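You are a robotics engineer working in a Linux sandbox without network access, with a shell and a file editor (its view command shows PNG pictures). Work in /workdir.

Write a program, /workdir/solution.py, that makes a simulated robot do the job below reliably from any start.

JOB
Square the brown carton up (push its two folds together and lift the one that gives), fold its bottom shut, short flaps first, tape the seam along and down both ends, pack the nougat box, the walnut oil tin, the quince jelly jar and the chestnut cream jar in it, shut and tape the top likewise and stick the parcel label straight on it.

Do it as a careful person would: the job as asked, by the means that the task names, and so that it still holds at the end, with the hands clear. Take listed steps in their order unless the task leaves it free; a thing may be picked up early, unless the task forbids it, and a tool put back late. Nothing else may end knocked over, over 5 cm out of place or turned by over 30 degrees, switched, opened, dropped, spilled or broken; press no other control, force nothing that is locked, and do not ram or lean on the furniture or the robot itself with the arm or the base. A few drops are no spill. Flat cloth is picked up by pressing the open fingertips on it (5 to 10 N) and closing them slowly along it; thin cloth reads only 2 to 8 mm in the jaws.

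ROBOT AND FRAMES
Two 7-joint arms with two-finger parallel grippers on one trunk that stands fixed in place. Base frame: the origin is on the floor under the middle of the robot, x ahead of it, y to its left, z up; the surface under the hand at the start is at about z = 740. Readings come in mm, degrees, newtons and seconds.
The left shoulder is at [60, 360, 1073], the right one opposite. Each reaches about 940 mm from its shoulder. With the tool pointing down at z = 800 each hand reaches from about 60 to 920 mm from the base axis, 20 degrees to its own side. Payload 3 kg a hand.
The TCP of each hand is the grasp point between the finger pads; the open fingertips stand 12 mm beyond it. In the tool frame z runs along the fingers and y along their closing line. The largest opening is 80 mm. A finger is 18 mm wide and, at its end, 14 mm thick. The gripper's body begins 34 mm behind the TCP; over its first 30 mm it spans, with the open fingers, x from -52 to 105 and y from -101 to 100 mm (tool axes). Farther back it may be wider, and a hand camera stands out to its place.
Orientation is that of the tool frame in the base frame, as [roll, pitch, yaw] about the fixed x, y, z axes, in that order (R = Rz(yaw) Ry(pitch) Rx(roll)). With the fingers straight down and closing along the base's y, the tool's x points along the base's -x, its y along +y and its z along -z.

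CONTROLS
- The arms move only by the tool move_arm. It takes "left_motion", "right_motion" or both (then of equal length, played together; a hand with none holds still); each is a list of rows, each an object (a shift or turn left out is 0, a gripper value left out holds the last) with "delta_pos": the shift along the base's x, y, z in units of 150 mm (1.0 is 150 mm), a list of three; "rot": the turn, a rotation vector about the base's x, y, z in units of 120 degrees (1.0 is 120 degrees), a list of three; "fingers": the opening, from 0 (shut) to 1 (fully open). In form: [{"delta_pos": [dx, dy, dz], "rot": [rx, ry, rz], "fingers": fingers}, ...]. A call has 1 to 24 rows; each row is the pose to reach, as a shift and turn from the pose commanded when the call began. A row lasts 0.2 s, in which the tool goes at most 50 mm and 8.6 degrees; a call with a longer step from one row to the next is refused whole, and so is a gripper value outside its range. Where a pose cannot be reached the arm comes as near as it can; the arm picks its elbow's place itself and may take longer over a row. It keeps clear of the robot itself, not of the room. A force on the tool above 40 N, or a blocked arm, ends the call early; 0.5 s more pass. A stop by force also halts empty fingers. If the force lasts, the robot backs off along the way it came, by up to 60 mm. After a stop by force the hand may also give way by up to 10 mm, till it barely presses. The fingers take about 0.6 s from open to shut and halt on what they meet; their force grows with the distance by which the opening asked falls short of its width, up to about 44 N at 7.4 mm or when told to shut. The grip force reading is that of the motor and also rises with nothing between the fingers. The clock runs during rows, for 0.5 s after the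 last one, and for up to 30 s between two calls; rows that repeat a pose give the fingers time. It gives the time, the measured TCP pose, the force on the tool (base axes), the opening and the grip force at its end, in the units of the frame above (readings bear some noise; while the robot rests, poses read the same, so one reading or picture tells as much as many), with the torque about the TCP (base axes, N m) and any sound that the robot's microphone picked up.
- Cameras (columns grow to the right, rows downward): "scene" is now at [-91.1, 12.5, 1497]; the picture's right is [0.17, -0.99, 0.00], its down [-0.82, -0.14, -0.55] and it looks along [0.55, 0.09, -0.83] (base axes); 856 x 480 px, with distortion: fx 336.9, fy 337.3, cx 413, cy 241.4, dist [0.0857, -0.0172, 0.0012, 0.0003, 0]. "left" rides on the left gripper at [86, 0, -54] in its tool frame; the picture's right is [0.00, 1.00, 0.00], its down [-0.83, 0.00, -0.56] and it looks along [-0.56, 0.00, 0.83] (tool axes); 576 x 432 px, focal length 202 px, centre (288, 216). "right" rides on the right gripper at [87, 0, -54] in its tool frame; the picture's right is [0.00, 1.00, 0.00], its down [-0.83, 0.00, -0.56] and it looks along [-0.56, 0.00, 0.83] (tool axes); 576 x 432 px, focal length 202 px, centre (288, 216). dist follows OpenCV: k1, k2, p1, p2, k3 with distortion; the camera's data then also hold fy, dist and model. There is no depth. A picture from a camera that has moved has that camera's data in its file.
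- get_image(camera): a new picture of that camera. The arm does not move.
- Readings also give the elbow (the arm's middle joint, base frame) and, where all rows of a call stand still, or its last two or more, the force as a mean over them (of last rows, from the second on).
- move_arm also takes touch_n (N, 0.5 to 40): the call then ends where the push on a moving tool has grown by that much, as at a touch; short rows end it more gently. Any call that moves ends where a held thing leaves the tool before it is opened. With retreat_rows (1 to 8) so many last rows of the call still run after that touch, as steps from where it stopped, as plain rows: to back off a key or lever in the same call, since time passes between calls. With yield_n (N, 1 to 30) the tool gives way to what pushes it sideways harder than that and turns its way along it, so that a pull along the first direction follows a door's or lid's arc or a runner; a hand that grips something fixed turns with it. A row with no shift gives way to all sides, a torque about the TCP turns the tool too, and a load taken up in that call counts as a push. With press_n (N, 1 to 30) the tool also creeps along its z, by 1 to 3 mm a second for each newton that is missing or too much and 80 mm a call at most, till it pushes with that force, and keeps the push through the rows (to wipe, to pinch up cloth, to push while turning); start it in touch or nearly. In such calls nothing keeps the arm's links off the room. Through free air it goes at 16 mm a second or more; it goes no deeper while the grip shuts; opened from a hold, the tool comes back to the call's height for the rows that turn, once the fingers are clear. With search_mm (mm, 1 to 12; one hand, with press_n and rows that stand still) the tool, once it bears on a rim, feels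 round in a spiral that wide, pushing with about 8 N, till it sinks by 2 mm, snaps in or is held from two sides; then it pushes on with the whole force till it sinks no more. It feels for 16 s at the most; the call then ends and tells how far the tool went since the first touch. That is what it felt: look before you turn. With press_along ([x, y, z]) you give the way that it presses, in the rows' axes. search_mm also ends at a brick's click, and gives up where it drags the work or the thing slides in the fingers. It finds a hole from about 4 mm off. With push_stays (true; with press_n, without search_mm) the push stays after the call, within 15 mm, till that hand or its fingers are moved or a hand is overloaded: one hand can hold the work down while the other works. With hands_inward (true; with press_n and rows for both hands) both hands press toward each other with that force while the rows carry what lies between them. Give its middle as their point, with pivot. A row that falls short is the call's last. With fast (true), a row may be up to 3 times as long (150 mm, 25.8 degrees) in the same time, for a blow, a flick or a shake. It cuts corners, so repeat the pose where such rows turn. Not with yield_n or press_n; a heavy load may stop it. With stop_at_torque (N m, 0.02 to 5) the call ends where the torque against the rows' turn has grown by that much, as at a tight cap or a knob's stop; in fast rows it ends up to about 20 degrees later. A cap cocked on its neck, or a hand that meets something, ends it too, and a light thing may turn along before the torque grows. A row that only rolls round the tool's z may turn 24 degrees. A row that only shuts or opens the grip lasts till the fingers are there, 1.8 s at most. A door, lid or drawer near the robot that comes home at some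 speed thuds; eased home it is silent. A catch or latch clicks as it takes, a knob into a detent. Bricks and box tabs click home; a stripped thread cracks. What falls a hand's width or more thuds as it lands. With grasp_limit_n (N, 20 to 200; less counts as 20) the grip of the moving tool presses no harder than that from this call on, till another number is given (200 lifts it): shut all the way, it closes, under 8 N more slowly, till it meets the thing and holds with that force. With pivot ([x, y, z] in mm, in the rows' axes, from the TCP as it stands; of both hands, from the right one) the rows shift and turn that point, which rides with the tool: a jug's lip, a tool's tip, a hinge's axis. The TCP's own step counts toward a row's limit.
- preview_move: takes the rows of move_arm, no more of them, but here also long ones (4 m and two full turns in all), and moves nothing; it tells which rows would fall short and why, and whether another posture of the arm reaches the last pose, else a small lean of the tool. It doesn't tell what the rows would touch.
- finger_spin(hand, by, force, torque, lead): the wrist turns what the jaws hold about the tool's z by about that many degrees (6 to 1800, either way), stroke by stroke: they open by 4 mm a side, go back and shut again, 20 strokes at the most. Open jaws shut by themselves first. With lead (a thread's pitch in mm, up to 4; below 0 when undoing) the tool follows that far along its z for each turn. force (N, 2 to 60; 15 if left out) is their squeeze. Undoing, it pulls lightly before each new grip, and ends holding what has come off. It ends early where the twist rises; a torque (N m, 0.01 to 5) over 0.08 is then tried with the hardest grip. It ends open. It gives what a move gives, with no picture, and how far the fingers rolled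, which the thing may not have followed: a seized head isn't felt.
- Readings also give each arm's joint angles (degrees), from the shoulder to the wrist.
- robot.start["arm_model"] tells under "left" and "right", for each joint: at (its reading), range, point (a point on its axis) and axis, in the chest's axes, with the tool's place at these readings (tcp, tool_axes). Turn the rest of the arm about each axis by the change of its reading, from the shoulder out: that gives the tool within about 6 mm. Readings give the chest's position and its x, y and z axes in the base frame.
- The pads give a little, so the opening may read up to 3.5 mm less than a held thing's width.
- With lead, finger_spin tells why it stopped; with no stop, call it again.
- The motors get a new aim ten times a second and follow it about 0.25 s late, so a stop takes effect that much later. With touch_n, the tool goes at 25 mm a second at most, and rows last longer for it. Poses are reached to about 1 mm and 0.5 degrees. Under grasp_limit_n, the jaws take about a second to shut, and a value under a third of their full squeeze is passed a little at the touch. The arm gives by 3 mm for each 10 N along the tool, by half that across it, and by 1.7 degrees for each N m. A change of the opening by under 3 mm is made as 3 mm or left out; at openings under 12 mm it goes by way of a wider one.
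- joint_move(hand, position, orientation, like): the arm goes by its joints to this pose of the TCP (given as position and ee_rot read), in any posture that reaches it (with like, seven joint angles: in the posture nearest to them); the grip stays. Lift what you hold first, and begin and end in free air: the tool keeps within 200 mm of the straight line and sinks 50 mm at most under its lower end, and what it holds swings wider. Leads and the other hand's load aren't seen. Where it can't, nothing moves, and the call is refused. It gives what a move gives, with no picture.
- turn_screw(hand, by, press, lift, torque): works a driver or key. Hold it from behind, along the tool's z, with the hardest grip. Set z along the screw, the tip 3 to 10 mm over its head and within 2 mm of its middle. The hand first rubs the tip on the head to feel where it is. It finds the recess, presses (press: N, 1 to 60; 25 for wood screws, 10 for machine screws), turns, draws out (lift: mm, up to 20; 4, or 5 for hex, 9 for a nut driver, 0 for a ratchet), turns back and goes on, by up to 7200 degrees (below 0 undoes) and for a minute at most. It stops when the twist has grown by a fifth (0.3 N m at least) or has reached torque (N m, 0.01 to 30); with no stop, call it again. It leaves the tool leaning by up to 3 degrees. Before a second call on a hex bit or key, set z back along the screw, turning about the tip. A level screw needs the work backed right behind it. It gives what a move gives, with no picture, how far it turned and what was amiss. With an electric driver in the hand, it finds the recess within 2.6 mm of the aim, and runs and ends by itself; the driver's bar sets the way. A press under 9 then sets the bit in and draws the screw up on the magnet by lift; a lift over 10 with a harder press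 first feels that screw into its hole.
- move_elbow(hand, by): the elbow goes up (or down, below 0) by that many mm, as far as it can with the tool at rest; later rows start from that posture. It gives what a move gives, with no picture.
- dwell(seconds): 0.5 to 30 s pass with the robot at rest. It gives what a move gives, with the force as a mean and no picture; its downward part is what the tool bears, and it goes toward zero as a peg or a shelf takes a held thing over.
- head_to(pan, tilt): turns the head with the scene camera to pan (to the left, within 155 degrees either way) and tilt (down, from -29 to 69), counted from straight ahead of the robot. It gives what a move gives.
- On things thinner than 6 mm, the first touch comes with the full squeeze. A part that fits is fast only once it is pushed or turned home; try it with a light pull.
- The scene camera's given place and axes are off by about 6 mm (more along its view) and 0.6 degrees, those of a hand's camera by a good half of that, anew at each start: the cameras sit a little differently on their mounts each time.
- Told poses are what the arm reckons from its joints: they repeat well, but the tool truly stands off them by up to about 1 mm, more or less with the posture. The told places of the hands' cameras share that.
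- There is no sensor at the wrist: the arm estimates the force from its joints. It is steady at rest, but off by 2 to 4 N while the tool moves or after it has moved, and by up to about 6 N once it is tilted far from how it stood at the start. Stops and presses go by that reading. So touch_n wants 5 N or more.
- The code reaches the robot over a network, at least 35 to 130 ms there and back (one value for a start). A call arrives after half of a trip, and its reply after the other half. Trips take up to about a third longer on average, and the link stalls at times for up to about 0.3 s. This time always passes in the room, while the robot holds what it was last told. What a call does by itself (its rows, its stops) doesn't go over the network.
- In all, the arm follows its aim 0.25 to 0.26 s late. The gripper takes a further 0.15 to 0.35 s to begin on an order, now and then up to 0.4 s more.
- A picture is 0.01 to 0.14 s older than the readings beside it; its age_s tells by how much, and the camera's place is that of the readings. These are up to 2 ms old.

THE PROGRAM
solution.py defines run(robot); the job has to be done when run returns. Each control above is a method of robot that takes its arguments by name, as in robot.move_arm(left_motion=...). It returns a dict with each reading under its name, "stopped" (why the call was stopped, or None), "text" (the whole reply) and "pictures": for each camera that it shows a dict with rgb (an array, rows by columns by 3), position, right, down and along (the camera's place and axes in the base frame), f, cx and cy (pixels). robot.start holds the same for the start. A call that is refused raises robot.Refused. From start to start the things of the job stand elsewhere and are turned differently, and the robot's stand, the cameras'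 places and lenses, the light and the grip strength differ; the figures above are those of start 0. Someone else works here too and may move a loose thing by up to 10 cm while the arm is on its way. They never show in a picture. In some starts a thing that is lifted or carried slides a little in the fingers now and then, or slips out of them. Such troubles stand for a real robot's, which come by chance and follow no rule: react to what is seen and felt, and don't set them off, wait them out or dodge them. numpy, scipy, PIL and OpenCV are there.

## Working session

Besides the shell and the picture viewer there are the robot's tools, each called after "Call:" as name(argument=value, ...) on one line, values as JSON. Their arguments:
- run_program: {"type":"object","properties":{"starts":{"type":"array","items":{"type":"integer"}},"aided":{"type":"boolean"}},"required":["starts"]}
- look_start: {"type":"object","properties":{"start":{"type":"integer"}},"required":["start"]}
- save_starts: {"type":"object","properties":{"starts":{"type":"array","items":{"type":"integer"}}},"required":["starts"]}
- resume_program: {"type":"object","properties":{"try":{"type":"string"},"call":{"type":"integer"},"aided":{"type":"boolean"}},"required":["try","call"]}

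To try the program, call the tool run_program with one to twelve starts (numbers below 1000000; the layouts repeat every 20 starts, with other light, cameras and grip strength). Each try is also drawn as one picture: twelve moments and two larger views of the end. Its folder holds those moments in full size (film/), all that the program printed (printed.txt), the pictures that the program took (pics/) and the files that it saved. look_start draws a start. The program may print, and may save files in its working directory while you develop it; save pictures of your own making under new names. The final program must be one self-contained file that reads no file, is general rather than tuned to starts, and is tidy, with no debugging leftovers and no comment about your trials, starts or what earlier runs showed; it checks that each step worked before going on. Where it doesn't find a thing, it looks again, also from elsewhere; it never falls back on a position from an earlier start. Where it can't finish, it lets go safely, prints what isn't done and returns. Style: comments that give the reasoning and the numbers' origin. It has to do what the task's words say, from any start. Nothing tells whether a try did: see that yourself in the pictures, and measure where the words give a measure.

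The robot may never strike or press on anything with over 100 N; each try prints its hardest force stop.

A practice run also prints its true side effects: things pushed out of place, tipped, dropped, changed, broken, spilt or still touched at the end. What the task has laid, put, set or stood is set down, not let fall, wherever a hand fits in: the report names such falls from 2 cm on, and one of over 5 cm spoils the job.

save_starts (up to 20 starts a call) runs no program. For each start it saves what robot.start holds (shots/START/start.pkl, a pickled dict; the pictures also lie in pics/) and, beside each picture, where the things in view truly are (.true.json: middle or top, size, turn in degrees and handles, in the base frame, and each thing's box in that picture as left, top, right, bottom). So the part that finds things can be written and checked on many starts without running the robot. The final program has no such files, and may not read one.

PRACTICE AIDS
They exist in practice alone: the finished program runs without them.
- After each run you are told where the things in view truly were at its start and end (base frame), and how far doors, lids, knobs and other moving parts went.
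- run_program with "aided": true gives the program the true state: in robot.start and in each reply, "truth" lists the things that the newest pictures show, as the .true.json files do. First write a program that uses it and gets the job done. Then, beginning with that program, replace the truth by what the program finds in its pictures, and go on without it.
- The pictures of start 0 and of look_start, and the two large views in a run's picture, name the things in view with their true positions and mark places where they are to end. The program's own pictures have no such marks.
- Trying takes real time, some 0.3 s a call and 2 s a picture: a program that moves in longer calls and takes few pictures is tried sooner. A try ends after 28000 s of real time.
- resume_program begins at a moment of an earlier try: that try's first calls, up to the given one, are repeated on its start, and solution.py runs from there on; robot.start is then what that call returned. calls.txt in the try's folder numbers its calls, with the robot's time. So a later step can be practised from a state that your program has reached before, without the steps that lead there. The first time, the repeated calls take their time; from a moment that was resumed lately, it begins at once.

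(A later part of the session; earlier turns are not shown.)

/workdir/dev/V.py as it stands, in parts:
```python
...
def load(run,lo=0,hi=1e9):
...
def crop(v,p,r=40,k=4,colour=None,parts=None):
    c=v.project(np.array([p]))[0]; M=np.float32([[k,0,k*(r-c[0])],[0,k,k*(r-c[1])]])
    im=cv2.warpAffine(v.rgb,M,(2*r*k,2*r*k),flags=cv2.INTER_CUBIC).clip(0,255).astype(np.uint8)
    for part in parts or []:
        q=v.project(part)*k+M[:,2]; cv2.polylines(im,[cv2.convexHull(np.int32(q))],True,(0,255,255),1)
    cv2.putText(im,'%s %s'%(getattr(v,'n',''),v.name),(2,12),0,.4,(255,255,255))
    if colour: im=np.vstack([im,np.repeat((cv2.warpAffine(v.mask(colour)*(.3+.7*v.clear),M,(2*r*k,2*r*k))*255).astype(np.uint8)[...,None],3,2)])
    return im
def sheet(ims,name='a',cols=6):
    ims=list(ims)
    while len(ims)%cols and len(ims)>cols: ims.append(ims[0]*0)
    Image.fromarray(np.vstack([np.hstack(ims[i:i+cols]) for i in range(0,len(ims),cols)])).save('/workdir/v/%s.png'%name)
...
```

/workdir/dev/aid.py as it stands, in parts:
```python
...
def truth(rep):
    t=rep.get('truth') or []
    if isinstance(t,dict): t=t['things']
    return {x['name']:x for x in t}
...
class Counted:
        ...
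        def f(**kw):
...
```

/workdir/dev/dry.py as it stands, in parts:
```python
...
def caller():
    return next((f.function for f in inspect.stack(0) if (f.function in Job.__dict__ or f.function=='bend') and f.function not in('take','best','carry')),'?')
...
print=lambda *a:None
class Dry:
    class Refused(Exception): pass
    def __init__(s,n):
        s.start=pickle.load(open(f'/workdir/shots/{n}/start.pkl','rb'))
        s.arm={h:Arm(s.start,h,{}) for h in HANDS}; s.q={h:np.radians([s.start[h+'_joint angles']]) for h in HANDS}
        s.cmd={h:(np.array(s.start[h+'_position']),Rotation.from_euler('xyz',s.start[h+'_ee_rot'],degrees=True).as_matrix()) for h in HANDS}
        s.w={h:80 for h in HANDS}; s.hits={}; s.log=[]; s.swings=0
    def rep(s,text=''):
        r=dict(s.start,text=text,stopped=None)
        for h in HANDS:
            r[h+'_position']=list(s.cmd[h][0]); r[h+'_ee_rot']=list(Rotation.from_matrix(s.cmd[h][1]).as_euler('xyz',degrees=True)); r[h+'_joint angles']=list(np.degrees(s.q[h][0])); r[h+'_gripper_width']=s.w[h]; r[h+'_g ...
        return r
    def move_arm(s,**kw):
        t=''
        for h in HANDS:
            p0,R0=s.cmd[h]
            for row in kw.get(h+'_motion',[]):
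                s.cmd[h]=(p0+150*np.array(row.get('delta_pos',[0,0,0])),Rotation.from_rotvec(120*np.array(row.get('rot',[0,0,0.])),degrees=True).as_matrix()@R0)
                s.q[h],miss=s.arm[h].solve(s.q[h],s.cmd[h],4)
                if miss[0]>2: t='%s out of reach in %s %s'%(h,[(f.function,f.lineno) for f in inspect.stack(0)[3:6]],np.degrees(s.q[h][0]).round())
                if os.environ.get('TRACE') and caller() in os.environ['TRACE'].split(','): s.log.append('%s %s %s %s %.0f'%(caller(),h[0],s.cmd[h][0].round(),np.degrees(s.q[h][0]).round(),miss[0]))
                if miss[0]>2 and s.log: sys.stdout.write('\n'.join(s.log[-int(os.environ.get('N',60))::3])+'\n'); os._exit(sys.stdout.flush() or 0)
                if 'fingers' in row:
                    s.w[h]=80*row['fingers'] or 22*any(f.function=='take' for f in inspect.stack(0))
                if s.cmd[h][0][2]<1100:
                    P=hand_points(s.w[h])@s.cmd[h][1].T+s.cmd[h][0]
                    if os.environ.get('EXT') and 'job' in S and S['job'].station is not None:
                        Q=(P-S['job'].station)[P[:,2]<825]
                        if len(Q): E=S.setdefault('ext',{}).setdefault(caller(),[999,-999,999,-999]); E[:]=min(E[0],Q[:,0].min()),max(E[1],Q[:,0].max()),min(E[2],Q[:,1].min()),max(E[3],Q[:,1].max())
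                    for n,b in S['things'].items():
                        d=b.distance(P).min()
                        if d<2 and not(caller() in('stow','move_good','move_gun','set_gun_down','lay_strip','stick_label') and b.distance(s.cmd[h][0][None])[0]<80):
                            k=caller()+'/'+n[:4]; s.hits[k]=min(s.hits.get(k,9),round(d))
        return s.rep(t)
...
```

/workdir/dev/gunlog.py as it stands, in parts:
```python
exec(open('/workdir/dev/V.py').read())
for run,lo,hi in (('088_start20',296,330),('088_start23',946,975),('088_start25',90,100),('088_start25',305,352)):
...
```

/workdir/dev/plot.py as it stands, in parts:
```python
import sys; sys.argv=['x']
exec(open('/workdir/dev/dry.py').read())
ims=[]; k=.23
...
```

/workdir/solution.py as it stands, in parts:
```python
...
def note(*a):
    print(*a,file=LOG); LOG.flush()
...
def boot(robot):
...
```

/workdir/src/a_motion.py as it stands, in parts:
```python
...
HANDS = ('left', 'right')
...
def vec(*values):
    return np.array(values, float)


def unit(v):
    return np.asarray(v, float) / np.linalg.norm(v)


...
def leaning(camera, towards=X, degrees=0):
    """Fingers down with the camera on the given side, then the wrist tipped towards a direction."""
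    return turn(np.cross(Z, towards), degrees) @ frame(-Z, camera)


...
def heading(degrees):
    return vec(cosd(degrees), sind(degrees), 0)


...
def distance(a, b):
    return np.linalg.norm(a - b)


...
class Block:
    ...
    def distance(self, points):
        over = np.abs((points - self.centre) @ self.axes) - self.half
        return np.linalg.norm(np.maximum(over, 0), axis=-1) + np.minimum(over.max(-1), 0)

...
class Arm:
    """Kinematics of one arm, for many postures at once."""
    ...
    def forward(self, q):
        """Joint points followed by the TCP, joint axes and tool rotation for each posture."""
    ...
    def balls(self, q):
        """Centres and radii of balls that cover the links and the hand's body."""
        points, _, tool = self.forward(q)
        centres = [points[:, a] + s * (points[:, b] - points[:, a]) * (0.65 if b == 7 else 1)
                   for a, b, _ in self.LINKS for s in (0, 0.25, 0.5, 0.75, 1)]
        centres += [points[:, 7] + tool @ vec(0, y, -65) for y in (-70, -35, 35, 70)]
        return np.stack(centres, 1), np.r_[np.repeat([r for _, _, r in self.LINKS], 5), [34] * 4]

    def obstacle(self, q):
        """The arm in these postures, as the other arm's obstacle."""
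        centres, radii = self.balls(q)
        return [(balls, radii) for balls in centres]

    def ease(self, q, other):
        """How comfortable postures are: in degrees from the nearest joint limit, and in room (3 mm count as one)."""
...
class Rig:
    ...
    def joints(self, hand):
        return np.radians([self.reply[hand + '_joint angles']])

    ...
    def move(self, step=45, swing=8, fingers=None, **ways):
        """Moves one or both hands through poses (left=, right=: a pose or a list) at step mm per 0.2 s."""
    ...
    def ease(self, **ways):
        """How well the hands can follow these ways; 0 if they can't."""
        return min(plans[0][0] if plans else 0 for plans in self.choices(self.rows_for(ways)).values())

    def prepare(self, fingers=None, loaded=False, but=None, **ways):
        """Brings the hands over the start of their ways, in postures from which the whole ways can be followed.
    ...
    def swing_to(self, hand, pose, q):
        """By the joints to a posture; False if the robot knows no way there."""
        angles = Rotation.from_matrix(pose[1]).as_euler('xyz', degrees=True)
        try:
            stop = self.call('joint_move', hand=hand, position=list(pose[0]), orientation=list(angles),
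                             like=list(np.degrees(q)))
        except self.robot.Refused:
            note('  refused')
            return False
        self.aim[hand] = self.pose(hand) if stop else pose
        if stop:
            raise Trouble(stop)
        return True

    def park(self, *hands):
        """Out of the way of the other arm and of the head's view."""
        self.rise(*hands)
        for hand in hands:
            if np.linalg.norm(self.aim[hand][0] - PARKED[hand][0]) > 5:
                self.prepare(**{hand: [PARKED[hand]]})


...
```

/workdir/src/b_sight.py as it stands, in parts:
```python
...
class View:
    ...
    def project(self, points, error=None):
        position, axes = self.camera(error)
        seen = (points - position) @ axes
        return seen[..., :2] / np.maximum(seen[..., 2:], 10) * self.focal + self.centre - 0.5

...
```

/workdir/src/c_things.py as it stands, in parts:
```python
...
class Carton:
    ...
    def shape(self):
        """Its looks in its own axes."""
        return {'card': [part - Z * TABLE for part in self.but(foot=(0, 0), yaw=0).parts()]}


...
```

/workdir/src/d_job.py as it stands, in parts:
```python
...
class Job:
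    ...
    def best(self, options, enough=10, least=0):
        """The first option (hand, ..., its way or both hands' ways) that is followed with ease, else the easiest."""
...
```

View /workdir/runs/088_start20/film.png

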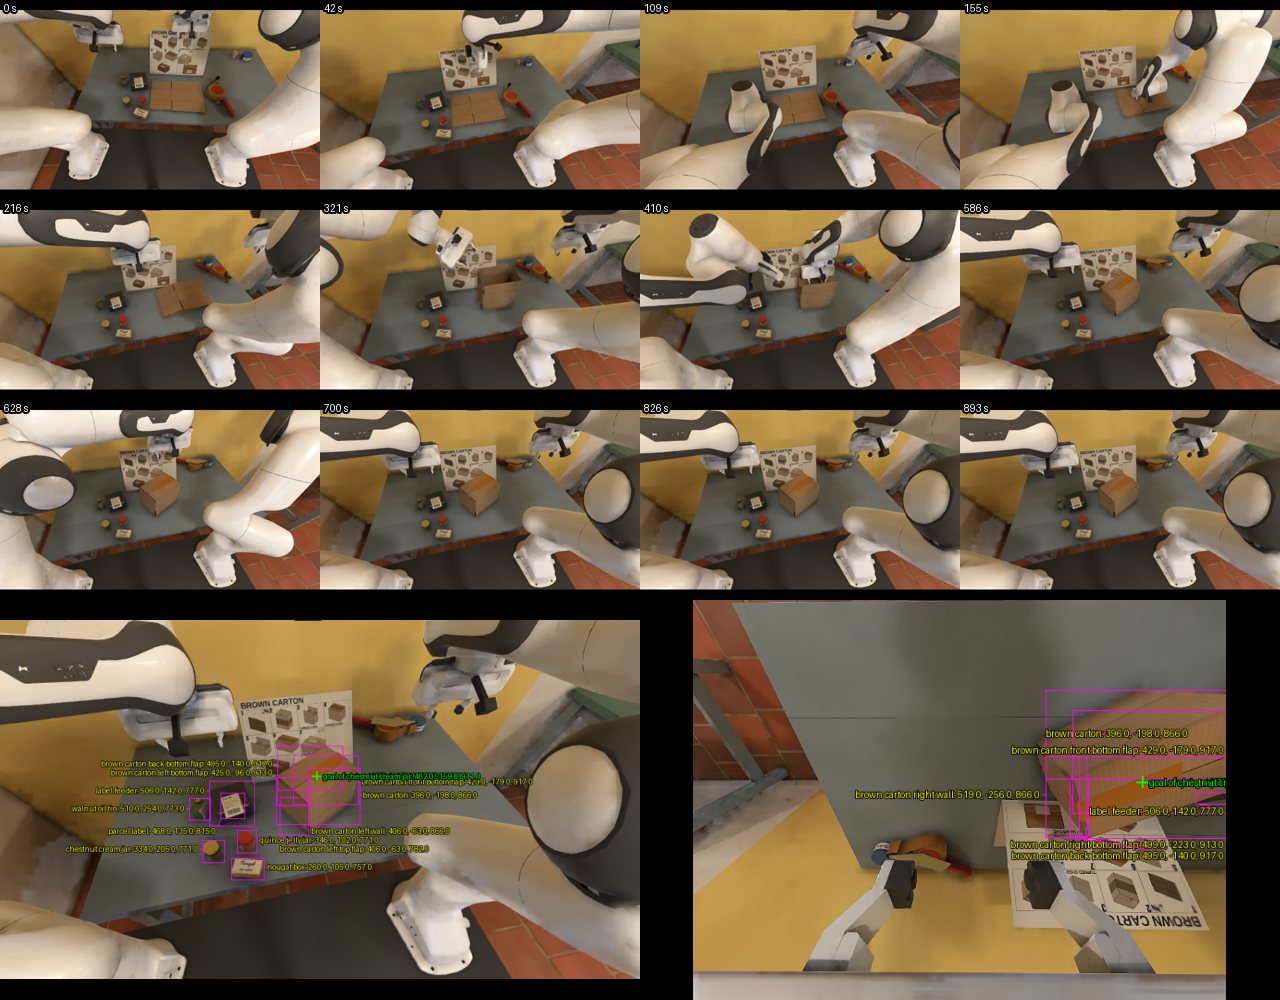

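```bash
cd /workdir && for s in 23 25 27 28 29 34; do echo "# $s"; awk '/^ACT bend/{p=1} /^ACT (pack|fold)/{p=0} p' runs/088_start$s/log.txt | grep "ACT\|best\|bent\|TROUBLE" | sed 's/.*f90 r90 b90 l90 \/ //; s/ L \[.*//; s/TROUBLE.*row \(.\): the arm.*by \([0-9]*\).*/FAIL row \1 by \2/; s/ACT bend the long flaps bend//; s/ r-*[01] / /; s/ l-*[01]$//' | tr -s ' \n' ' ' | cut -c1-330; echo; done; grep -B12 -m1 "refused" runs/088_start23/log.txt | grep "plan\|TROUBLE\|ACT" | cut -c1-110; grep -c refused runs/088*/log.txt | tr '\n' ' '; grep -h "hub" runs/088_start29/log.txt | tr '\n' ' '
```

```text
# 23
 #521 best 2 10 f1 b-103 FAIL row 2 by 18 #552 best 1 9 f-100 b-51 #677 best 5 18 f-50 b9 #705 best 2 19 f9 b-24 

# 25
 #623 best 8 7 f1 b-107 #651 best 2 13 FAIL row 5 by 43 #676 best 2 13 FAIL row 5 by 44 #702 best 2 13 FAIL row 5 by 43 #728 best 2 13 FAIL row 5 by 41 

# 27
 #523 best 2 10 f1 b-105 f-99 b-53 #655 best 2 13 f-49 b8 FAIL row 6 by 39 #686 best 2 19 f10 b-25 

# 28
 #576 best 1 9 f1 b-105 f-101 b-52 #731 best 2 13 f-50 b10 FAIL row 5 by 5 #762 best 2 19 f9 b-24 

# 29
 #558 best 1 9 f1 b-106 f-100 b-53 #712 best 2 13 f-50 b8 FAIL row 5 by 8 #743 best 2 19 f9 b-25 

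# 34
 #522 best 8 8 f0 b-103 FAIL row 1 by 10 #553 best 2 13 FAIL row 5 by 39 #579 best 2 13 FAIL row 5 by 39 #605 best 2 13 FAIL row 5 by 40 #631 best 2 13 FAIL row 5 by 39 

  plan right (21, False, array([-66.,  26.,   2.,  74.,  -1.,  80., -65.]))
  plan left (21, False, array([65., 26.,  4., 74., -2., 80., 69.]))
  plan right (12, False, array([-36.,  34.,  36.,  65.,  -9., 109.,  25.]))
  plan right
  plan right (14, True, array([-42.,  37.,  48.,  65., -15., 110.,  29.]))
TROUBLE tape the seam the right arm has no posture for this step
  plan right (19, False, array([-17., -32.,   2., 141.,   1.,  71., -16.]))
runs/088_start20/log.txt:0 runs/088_start22/log.txt:0 runs/088_start23/log.txt:10 runs/088_start25/log.txt:0 runs/088_start27/log.txt:0 runs/088_start28/log.txt:4 runs/088_start29/log.txt:0 runs/088_start32/log.txt:0 runs/088_start34/log.txt:0 runs/088_start35/log.txt:0   hub [1.2 2.7 2.2] 0.33   hub [ 1.9  3.2 -2.8] 0.51   hub [0.6 2.5 2.1] 0.28   hub [0.4 2.9 2. ] 0.44   hub [ 0.7  1.3 -0.2] 0.43   hub [0.1 3.4 2.6] 0.33   hub [0.6 1.2 0.4] 0.48   hub [0.9 3.  2.2] 0.35   hub [2.1 3.4 2.3] 0.42 
```

```bash
cd /workdir && tail -52 runs/088_start23/log.txt | grep -v "check [lnwqc]\|refused\|  tape " | cut -c1-140 | sed 's/  */ /g; s/array//; s/\., /,/g'; sed -n '985,1010p' runs/088_start23/calls.txt | awk '{printf "%s %s; ",$1,$4}'; grep -B3 -A3 -m1 refused runs/088_start28/log.txt | cut -c1-100
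```

```text
 plan right (14, True, ([-29,11,-11,95,-18,89,-51.]))
 spot tape gun [ 421.5 -797.9 -165.9] 0.65 0.65 ERR [-1.5 0.1] 0.1
 took tape gun 22.1 30.0 [1. 0. 2.]
 hub [0.5 3.3 2. ] 0.56
 plan right (24, True, ([-22,1,0,123,85,59,-81.]))
 hub [1.5 4.3 2.8] 0.52
 gun in hand: centre err [1.1 0.6 0.4] roller side err -2.7 [ 3. -1. -2.]
 MOVED #927 red tape gun [628.0, -392.0, 888.0] [620.0, -376.0, 887.0]
 wall 119.0
 top 8.0
 gun in hand: centre err [1.4 0.3 1.6] roller side err 1.3 [ 3. -2. 6.]
 #948 heard: snap
 plan right (14, True, ([-25,11,-16,96,-17,88,-53.]))
 #953 heard: thud
 #953 STOP stopped in row 6 (right hand): the held thing left the tool; the commanded pose is now the measured one
TROUBLE tape the seam stopped in row 6 (right hand): the held thing left the tool; the commanded pose is now the measured one
 plan right (34, True, ([-22,-32,6,141,3,71,-18.]))
 plan left (34, False, ([ 28,-24,2,134,1,69,30.]))
 carton [ 497.8 -154.4 -61.2 90.5 90. 90. 90. 90. ] 0.87 0.87 ERR [ 0.8 -0.7] -0.2 0.8 [0. 0. 0. 0.]
 check tape gun [ 375.9 -883.8 144.1] 0.27 0.12 ERR [-284.1 -413.8] -8.9
 #961 (89.7, [430.0, -191.0, 792.0], 119.0, 90) f90 r90 b90 l90 / f90 r90 b90 l90 L [-1. 0. -0.] R [ 0. -0. 3.]
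ACT tape the seam go_on #961
 plan right (34, True, ([-31,-25,-7,135,-3,70,-36.]))
 plan left (13, True, ([ 51,-5,-2,125,-13,33,-186.]))
 hold #967 (89.7, [430.0, -191.0, 792.0], 119.0, 90) f90 r90 b90 l90 / f90 r90 b90 l90 L [-2. 5. 9.] R [-0. -2. 1.]
 plan right (14, True, ([-33,11,-7,95,-19,89,-51.]))
 spot tape gun [ 435.9 -874.4 -88. ] 0.27 0.05 ERR [-224.1 -404.4] -61.0
 plan right (21, False, ([-66,26,2,74,-1,80,-65.]))
 plan left (21, False, ([65,26,4,74,-2,80,69.]))
 spot tape gun [ 343.9 -841.1 -94.5] 0.14 0.2 ERR [-316.1 -371.1] -67.5
 spot tape gun [ 660.1 -470.5 153.5] 0.58 0.87 ERR [ 0.1 -0.5] 0.5
 plan right (12, False, ([-36,34,36,65,-9,109,25.]))
 spot tape gun [ 659.7 -468.8 152.8] 0.66 0.65 ERR [-0.3 1.2] -0.2
 took tape gun 22.1 30.1 [-1. 0. 2.]
 hub [1.4 1.8 1.6] 0.42
 plan right
 plan right (14, True, ([-42,37,48,65,-15,110,29.]))
TROUBLE tape the seam the right arm has no posture for this step
 plan right (19, False, ([-17,-32,2,141,1,71,-16.]))
GAVE UP the right arm finds no way to this step
985 dwell; 986 get_image; 987 move_arm; 988 move_arm; 989 dwell; 990 get_image; 991 move_arm; 992 move_arm; 993 move_arm; 994 move_arm; 995 move_arm; 996 move_arm; 997 move_arm; 998 move_arm; 999 move_arm; 1000 joint_move;   took quince jelly jar 43.2 41.5 [-0. -1. -1.]
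  carried quince jelly jar [ 0. -1. -2.] [740.0, 802.0]
  plan right (17, False, array([ 55.,   1.,  -2., 109.,   0.,  70.,  53.]))
  refused
  refused
  refused
  refused
```

```bash
cd /workdir && cat > dev/t_meet.py <<'E'

def run(robot):
    job,_=boot(robot); rig=job.rig; rng=np.random.default_rng(1); out=[]; t0=time.time()
    def rot():
        return leaning(heading(rng.uniform(0,360)),heading(rng.uniform(0,360)),rng.uniform(0,45))
    for i in range(45):
        try:
            for a in rig.arms.values(): a.refused.clear()
            rig.park(*HANDS)
            still=HANDS[i%2]; mover=HANDS[1-i%2]; sgn=1 if mover=='left' else -1
            for _ in range(20):
                P=(vec(rng.uniform(400,600),rng.uniform(-380,100),rng.uniform(1000,1080)),rot())
                if rig.ease(**{still:[P]})>8: break
            rig.prepare(fingers=0,**{still:[P]}); rig.move(**{still:P})
            for j in range(4):
                for _ in range(10):
                    R=rot(); end=P[0]+vec(rng.uniform(-120,120),0,rng.uniform(-10,160)); start=(end+Y*sgn*380,R)
                    if rig.ease(**{mover:[start,(end+Y*sgn*290,R)]})>8: break
                rig.prepare(fingers=0,**{mover:[start]}); rig.move(**{mover:start})
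                try:
                    for d in range(330,-1,-30):
                        q0=rig.joints(mover); rig.move(step=30,**{mover:(end+Y*sgn*d,R)})
                except Trouble as e:
                    out.append(dict(text=str(e),mover=mover,left=rig.joints('left'),right=rig.joints('right'),before=q0)); pickle.dump(out,open('meet.pkl','wb'))
                rig.arms[mover].refused.clear(); rig.move(**{mover:start})
        except Trouble as e: note('T',str(e)[:100])
        if time.time()-t0>900: break
    note(len(out))
E
sed -i "s/        except self.robot.Refused:\n/XX/; s/except self.robot.Refused:/except self.robot.Refused as why:/; s/note('  refused')/note('  refused', str(why)[:150])/" src/a_motion.py; dev/rs; cat dev/t_meet.py >> solution.py
```

```text
(no output)
```

Call:
run_program(starts=[19], aided=true)

```text
start 19: the program ran to its end; ended at 1683 s after 1126 calls; force stops 10, the hardest at 50 N; side effects: none; picture: runs/089_start19/film.png
truly, at the start (base frame, mm): brown carton middle [682.0, -180.0, 742.0], turned -85.0 degrees; nougat box middle [628.0, 192.0, 757.0], turned -124.0 degrees; brown carton inside top [638.0, -184.0, 818.0], turned -85.0 degrees; walnut oil tin middle [710.0, -11.0, 773.0], turned 135.0 degrees; quince jelly jar middle [561.0, 6.0, 771.0], turned -175.0 degrees; chestnut cream jar middle [623.0, 78.0, 771.0], turned 85.0 degrees; parcel label middle [737.0, 149.0, 815.0], turned -97.0 degrees; brown carton front bottom flap middle [594.0, -188.0, 742.0], turned to 0.0 degrees (shut 90.0, open 0.0); brown carton left bottom flap middle [594.0, -152.0, 748.0], turned to 0.0 degrees (shut 90.0, open 0.0); brown carton back bottom flap middle [607.0, -337.0, 751.0],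 turned to 0.0 degrees (shut 90.0, open 0.0); label feeder middle [774.0, 144.0, 777.0], turned -97.0 degrees; brown carton left wall middle [679.0, -145.0, 748.0], turned to 2.0 degrees (shut 90.0, open 0.0); brown carton back wall middle [696.0, -329.0, 751.0], turned to 178.0 degrees (shut 90.0, open 0.0); brown carton left top flap middle [764.0, -137.0, 748.0], turned to 0.0 degrees (shut 90.0, open 0.0); brown carton front top flap middle [771.0, -172.0, 742.0], turned to 0.0 degrees (shut 90.0, open 0.0); brown carton back top flap middle [784.0, -321.0, 751.0], turned to 0.0 degrees (shut 90.0, open 0.0)
truly, at the end (base frame, mm): brown carton middle [682.0, -180.0, 742.0], turned -85.0 degrees; nougat box middle [628.0, 192.0, 757.0], turned -124.0 degrees; brown carton inside top [638.0, -184.0, 818.0], turned -85.0 degrees; walnut oil tin middle [710.0, -11.0, 773.0], turned 135.0 degrees; quince jelly jar middle [561.0, 6.0, 771.0], turned -175.0 degrees; chestnut cream jar middle [623.0, 78.0, 771.0], turned 85.0 degrees; parcel label middle [737.0, 149.0, 815.0], turned -97.0 degrees; brown carton left bottom flap middle [594.0, -152.0, 748.0], turned to 0.0 degrees (shut 90.0, open 0.0); brown carton front bottom flap middle [594.0, -188.0, 742.0], turned to 0.0 degrees (shut 90.0, open 0.0); brown carton left wall middle [679.0, -145.0, 748.0], turned to 2.0 degrees (shut 90.0, open 0.0); brown carton left top flap middle [764.0, -137.0, 748.0], turned to 0.0 degrees (shut 90.0, open 0.0); brown carton back bottom flap middle [607.0, -337.0, 751.0], turned to 0.0 degrees (shut 90.0, open 0.0)
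truly, parts that move: brown carton front bottom flap turns from 90 (shut) to 0 (open) degrees: 0 at the start, 0 to 0 on the way, 0 at the end; brown carton left bottom flap turns from 90 (shut) to 0 (open) degrees: 0 at the start, 0 to 0 on the way, 0 at the end; brown carton back bottom flap turns from 90 (shut) to 0 (open) degrees: 0 at the start, 0 to 0 on the way, 0 at the end; brown carton left wall turns from 90 (shut) to 0 (open) degrees: 2 at the start, 2 to 2 on the way, 2 at the end; brown carton back wall turns from 90 (shut) to 0 (open) degrees: 178 at the start, 178 to 178 on the way, 178 at the end; brown carton left top flap turns from 90 (shut) to 0 (open) degrees: 0 at the start, 0 to 0 on the way, 0 at the end; brown carton front top flap turns from 90 (shut) to 0 (open) degrees: 0 at the start, 0 to 0 on the way, 0 at the end; brown carton back top flap turns from 90 (shut) to 0 (open) degrees: 0 at the start, 0 to 0 on the way, 0 at the end
```

```bash
cd /workdir && grep refused runs/089_start19/log.txt | sort | uniq -c | sort -rn | head -4; cat > dev/meet.py <<'E'
exec(open('/workdir/dev/V.py').read())
import collections
D=pickle.load(open('/workdir/runs/089_start19/meet.pkl','rb')); s=pickle.load(open('/workdir/shots/19/start.pkl','rb'))
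A={h:Arm(s,h,{}) for h in HANDS}
print(collections.Counter(re.sub(r'[\d.]+','',d['text'])[-70:].replace('left','').replace('right','')[:50] for d in D))
M=[d for d in D if 'other arm' in d['text']]
rows=[]
for d in M:
    (a,ra),(b,rb)=(A[h].balls(d[h]) for h in HANDS)
    g=np.linalg.norm(a[0][:,None]-b[0],axis=2)-ra[:,None]-rb
    g2=g.copy(); g2[16:,16:]=999; i,j=np.unravel_index(g2.argmin(),g.shape)
    rows.append((round(g2.min()),int(min(i,j)),int(max(i,j)),round(g[16:,16:].min())))
print(sorted(rows))
E
python3 dev/meet.py
```

```text
Counter({'w  (row : the arm would meet the other arm; short ': 69, 'p) (hand on the other arm); the commanded pose is ': 10, ' arm can: row  (row : the arm is stretched; short ': 2, ' : joint  at its end ( is at the shoulder); short ': 2})
[(-22, 13, 23, 1), (-7, 14, 23, 5), (-6, 14, 20, 5), (-1, 14, 20, -8), (2, 13, 19, 23), (5, 14, 23, 8), (6, 14, 23, 7), (7, 14, 19, 7), (11, 14, 20, 19), (12, 13, 20, 30), (16, 14, 20, -2), (16, 14, 23, 9), (19, 14, 23, 23), (21, 14, 19, 9), (21, 14, 20, 42), (22, 14, 23, 31), (24, 12, 14, 12), (25, 13, 20, 38), (27, 14, 19, 34), (28, 14, 20, 50), (28, 14, 23, 16), (30, 9, 23, 96), (33, 14, 20, 40), (34, 13, 20, 39), (34, 14, 20, 35), (34, 14, 20, 46), (34, 14, 20, 47), (35, 14, 19, -10), (35, 14, 23, 2), (37, 14, 20, 11), (40, 12, 19, 68), (40, 14, 19, 1), (41, 9, 23, 84), (41, 14, 19, 24), (41, 14, 23, -1), (42, 13, 20, 68), (42, 14, 20, 3), (43, 14, 20, 42), (44, 14, 23, 31), (46, 12, 20, 39), (47, 13, 20, 78), (47, 14, 19, 67), (48, 12, 20, 68), (49, 12, 20, 59), (50, 14, 23, 50), (51, 14, 23, 60), (52, 14, 23, 10), (54, 9, 20, 123), (54, 14, 19, 70), (56, 9, 23, 141), (56, 12, 20, 57), (56, 13, 23, 36), (56, 14, 14, 67), (58, 13, 23, 48), (58, 14, 14, 81), (58, 14, 19, 66), (60, 12, 23, 101),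 (60, 13, 20, 67), (63, 9, 14, 105), (63, 12, 20, 38), (65, 9, 20, 120), (71, 9, 14, 103), (72, 12, 23, 44), (73, 13, 19, 99), (74, 9, 20, 77), (75, 9, 20, 108), (77, 9, 19, 110), (78, 13, 19, 99), (81, 12, 14, 124), (81, 13, 20, 60), (82, 9, 14, 121), (87, 14, 19, 91), (88, 9, 20, 132), (89, 14, 19, 98), (95, 12, 23, 124), (99, 12, 23, 104), (102, 14, 14, 101), (116, 9, 14, 175), (120, 14, 14, 142)]
```

```bash
cd /workdir && cat >> dev/meet.py <<'E'
from scipy.optimize import least_squares
def frames(arm,q):
    P,ax,tool=arm.forward(q); P,ax,tool=P[0],ax[0],tool[0]
    return P,ax,tool
print('points',np.round(np.linalg.norm(np.diff(frames(A['left'],D[0]['left'])[0],axis=0),axis=1)))
F=[[frames(A[h],d[h]) for h in HANDS] for d in M]
def spheres(f,x):
    P,ax,tool=f
    fore=unit(P[4]-P[3]) if distance(P[4],P[3])>1 else ax[4]
    W=[(P[4]+ax[4]*x[0]+ax[5]*x[1],x[2]),(P[6]+tool[:,2]*x[3],x[4])]
    H=[(P[7]+tool@vec(x[5],s*x[6],x[7]),x[8]) for s in(-1,1)]+[(P[7]+tool@vec(x[9],0,x[10]),x[11])]
    return W,H
def gap(f,x):
    (W1,H1),(W2,H2)=spheres(f[0],x),spheres(f[1],x)
    return min(distance(a[0],b[0])-a[1]-b[1] for S,T in((W1,W2),(W1,H2),(H1,W2)) for a in S for b in T)
x0=vec(0,0,90,0,90,0,60,-70,60,80,-60,50); best=None; rng=np.random.default_rng(0)
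for k in range(14):
    r=least_squares(lambda x:np.r_[[gap(f,x) for f in F],(x-x0)*0.05],x0+rng.normal(0,20,12)*(k>0),loss='soft_l1',f_scale=8,max_nfev=40)
    if best is None or r.cost<best.cost: best=r
print(best.x.round()); print(np.sort(best.fun[:len(F)]).round())
E
python3 dev/meet.py | tail -4
```

```text
[  8.   6. 122. -16.  69.  23. 132. -33. -11.  90. -38.   8.]
[-35. -33. -29. -23. -21. -20. -20. -19. -19. -16. -15. -13. -11. -11. -11. -11. -11. -10.  -9.  -8.  -8.  -8.  -6.  -5.  -4.  -4.  -4.  -3.  -3.  -3.  -3.  -3.  -2.  -2.  -2.  -1.  -1.  -1.  -0.
  -0.   0.   0.   1.   1.   1.   1.   2.   2.   3.   3.   4.   4.   5.   6.   6.   6.   7.   7.   8.   8.   8.   9.   9.  10.  12.  12.  12.  13.  14.  15.  15.  17.  20.  21.  21.  21.  24.  29.
  31.]
```

```bash
cd /workdir && python3 - <<'E'
s=open('dev/dry.py').read()
s=s.replace("                if 'fingers' in row:","""                g=round(meet(s)); k=caller() if g<25 else 0
                if k: s.hits['ARMS '+k]=min(s.hits.get('ARMS '+k,99),g)
                if 'fingers' in row:""")
s=s.replace("class Dry:","""def meet(s):
    S=[]
    for h in HANDS:
        P,ax,tool=(x[0] for x in s.arm[h].forward(s.q[h]))
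        S.append(([(P[4]+ax[4]*8+ax[5]*6,122),(P[6]-tool[:,2]*16,69)],[(P[7]+tool@vec(23,k*132,-33),-11) for k in(-1,1)]+[(P[7]+tool@vec(90,0,-38),8)]))
    (W1,H1),(W2,H2)=S
    return min(distance(a[0],b[0])-a[1]-b[1] for A,B in((W1,W2),(W1,H2),(H1,W2)) for a in A for b in B)
class Dry:""")
# both hands' rows are played together
s=s.replace("""        for h in HANDS:
            p0,R0=s.cmd[h]
            for row in kw.get(h+'_motion',[]):
""","""        first=dict(s.cmd)
        for i in range(24):
            for h,row in [(h,kw[h+'_motion'][i]) for h in HANDS if i<len(kw.get(h+'_motion',[]))]:
                p0,R0=first[h]
""")
open('dev/dry.py','w').write(s)
E
dev/dd 3 5 7 14 1 19 | sed 's/station.*| HITS//'
```

```text
3 (55s):  {'ARMS fold_long': -29, 'ARMS shift': 4, 'ARMS bend': -16, 'ARMS stick_label': -41}
7 (60s):  {'ARMS fold_long': -28, 'ARMS shift': 4, 'ARMS bend': -15, 'ARMS stick_label': -41}
1 (85s):  {'ARMS fold_long': -26, 'ARMS shift': 12, 'ARMS bend': -12, 'ARMS stick_label': -45}
5 (75s):  {'ARMS fold_long': -38, 'ARMS shift': 1, 'ARMS bend': -34, 'ARMS stick_label': -18}
14 (81s):  {'ARMS fold_long': -36, 'ARMS achieve': 18, 'ARMS shift': 4, 'ARMS bend': -27, 'move_good/labe': 2, 'ARMS stick_label': -41}
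19 (91s):  {'ARMS fold_long': -24, 'ARMS shift': -8, 'ARMS bend': -11, 'ARMS stick_label': -12}
```

```bash
cd /workdir && cat > dev/q2.py <<'E'
exec(open('/workdir/dev/V.py').read())
V=load('088_start20',316,345); ims=[]
for v in V:
    p=vec(828,-544,770); c=v.project(p[None])[0]
    if 20<c[0]<v.rgb.shape[1]-20 and 20<c[1]<360 and v.name=='right': ims.append(crop(v,p,80,2))
W=[v for v in load('088_start20',255,275) if v.name=='right']
g=vec(*W[0].truth['red tape gun']['centre'])
sheet(ims[:3]+[crop(W[-1],g,160,1),crop(W[0],g,80,2)],cols=5)
E
python3 dev/q2.py
```

```text
(no output)
```

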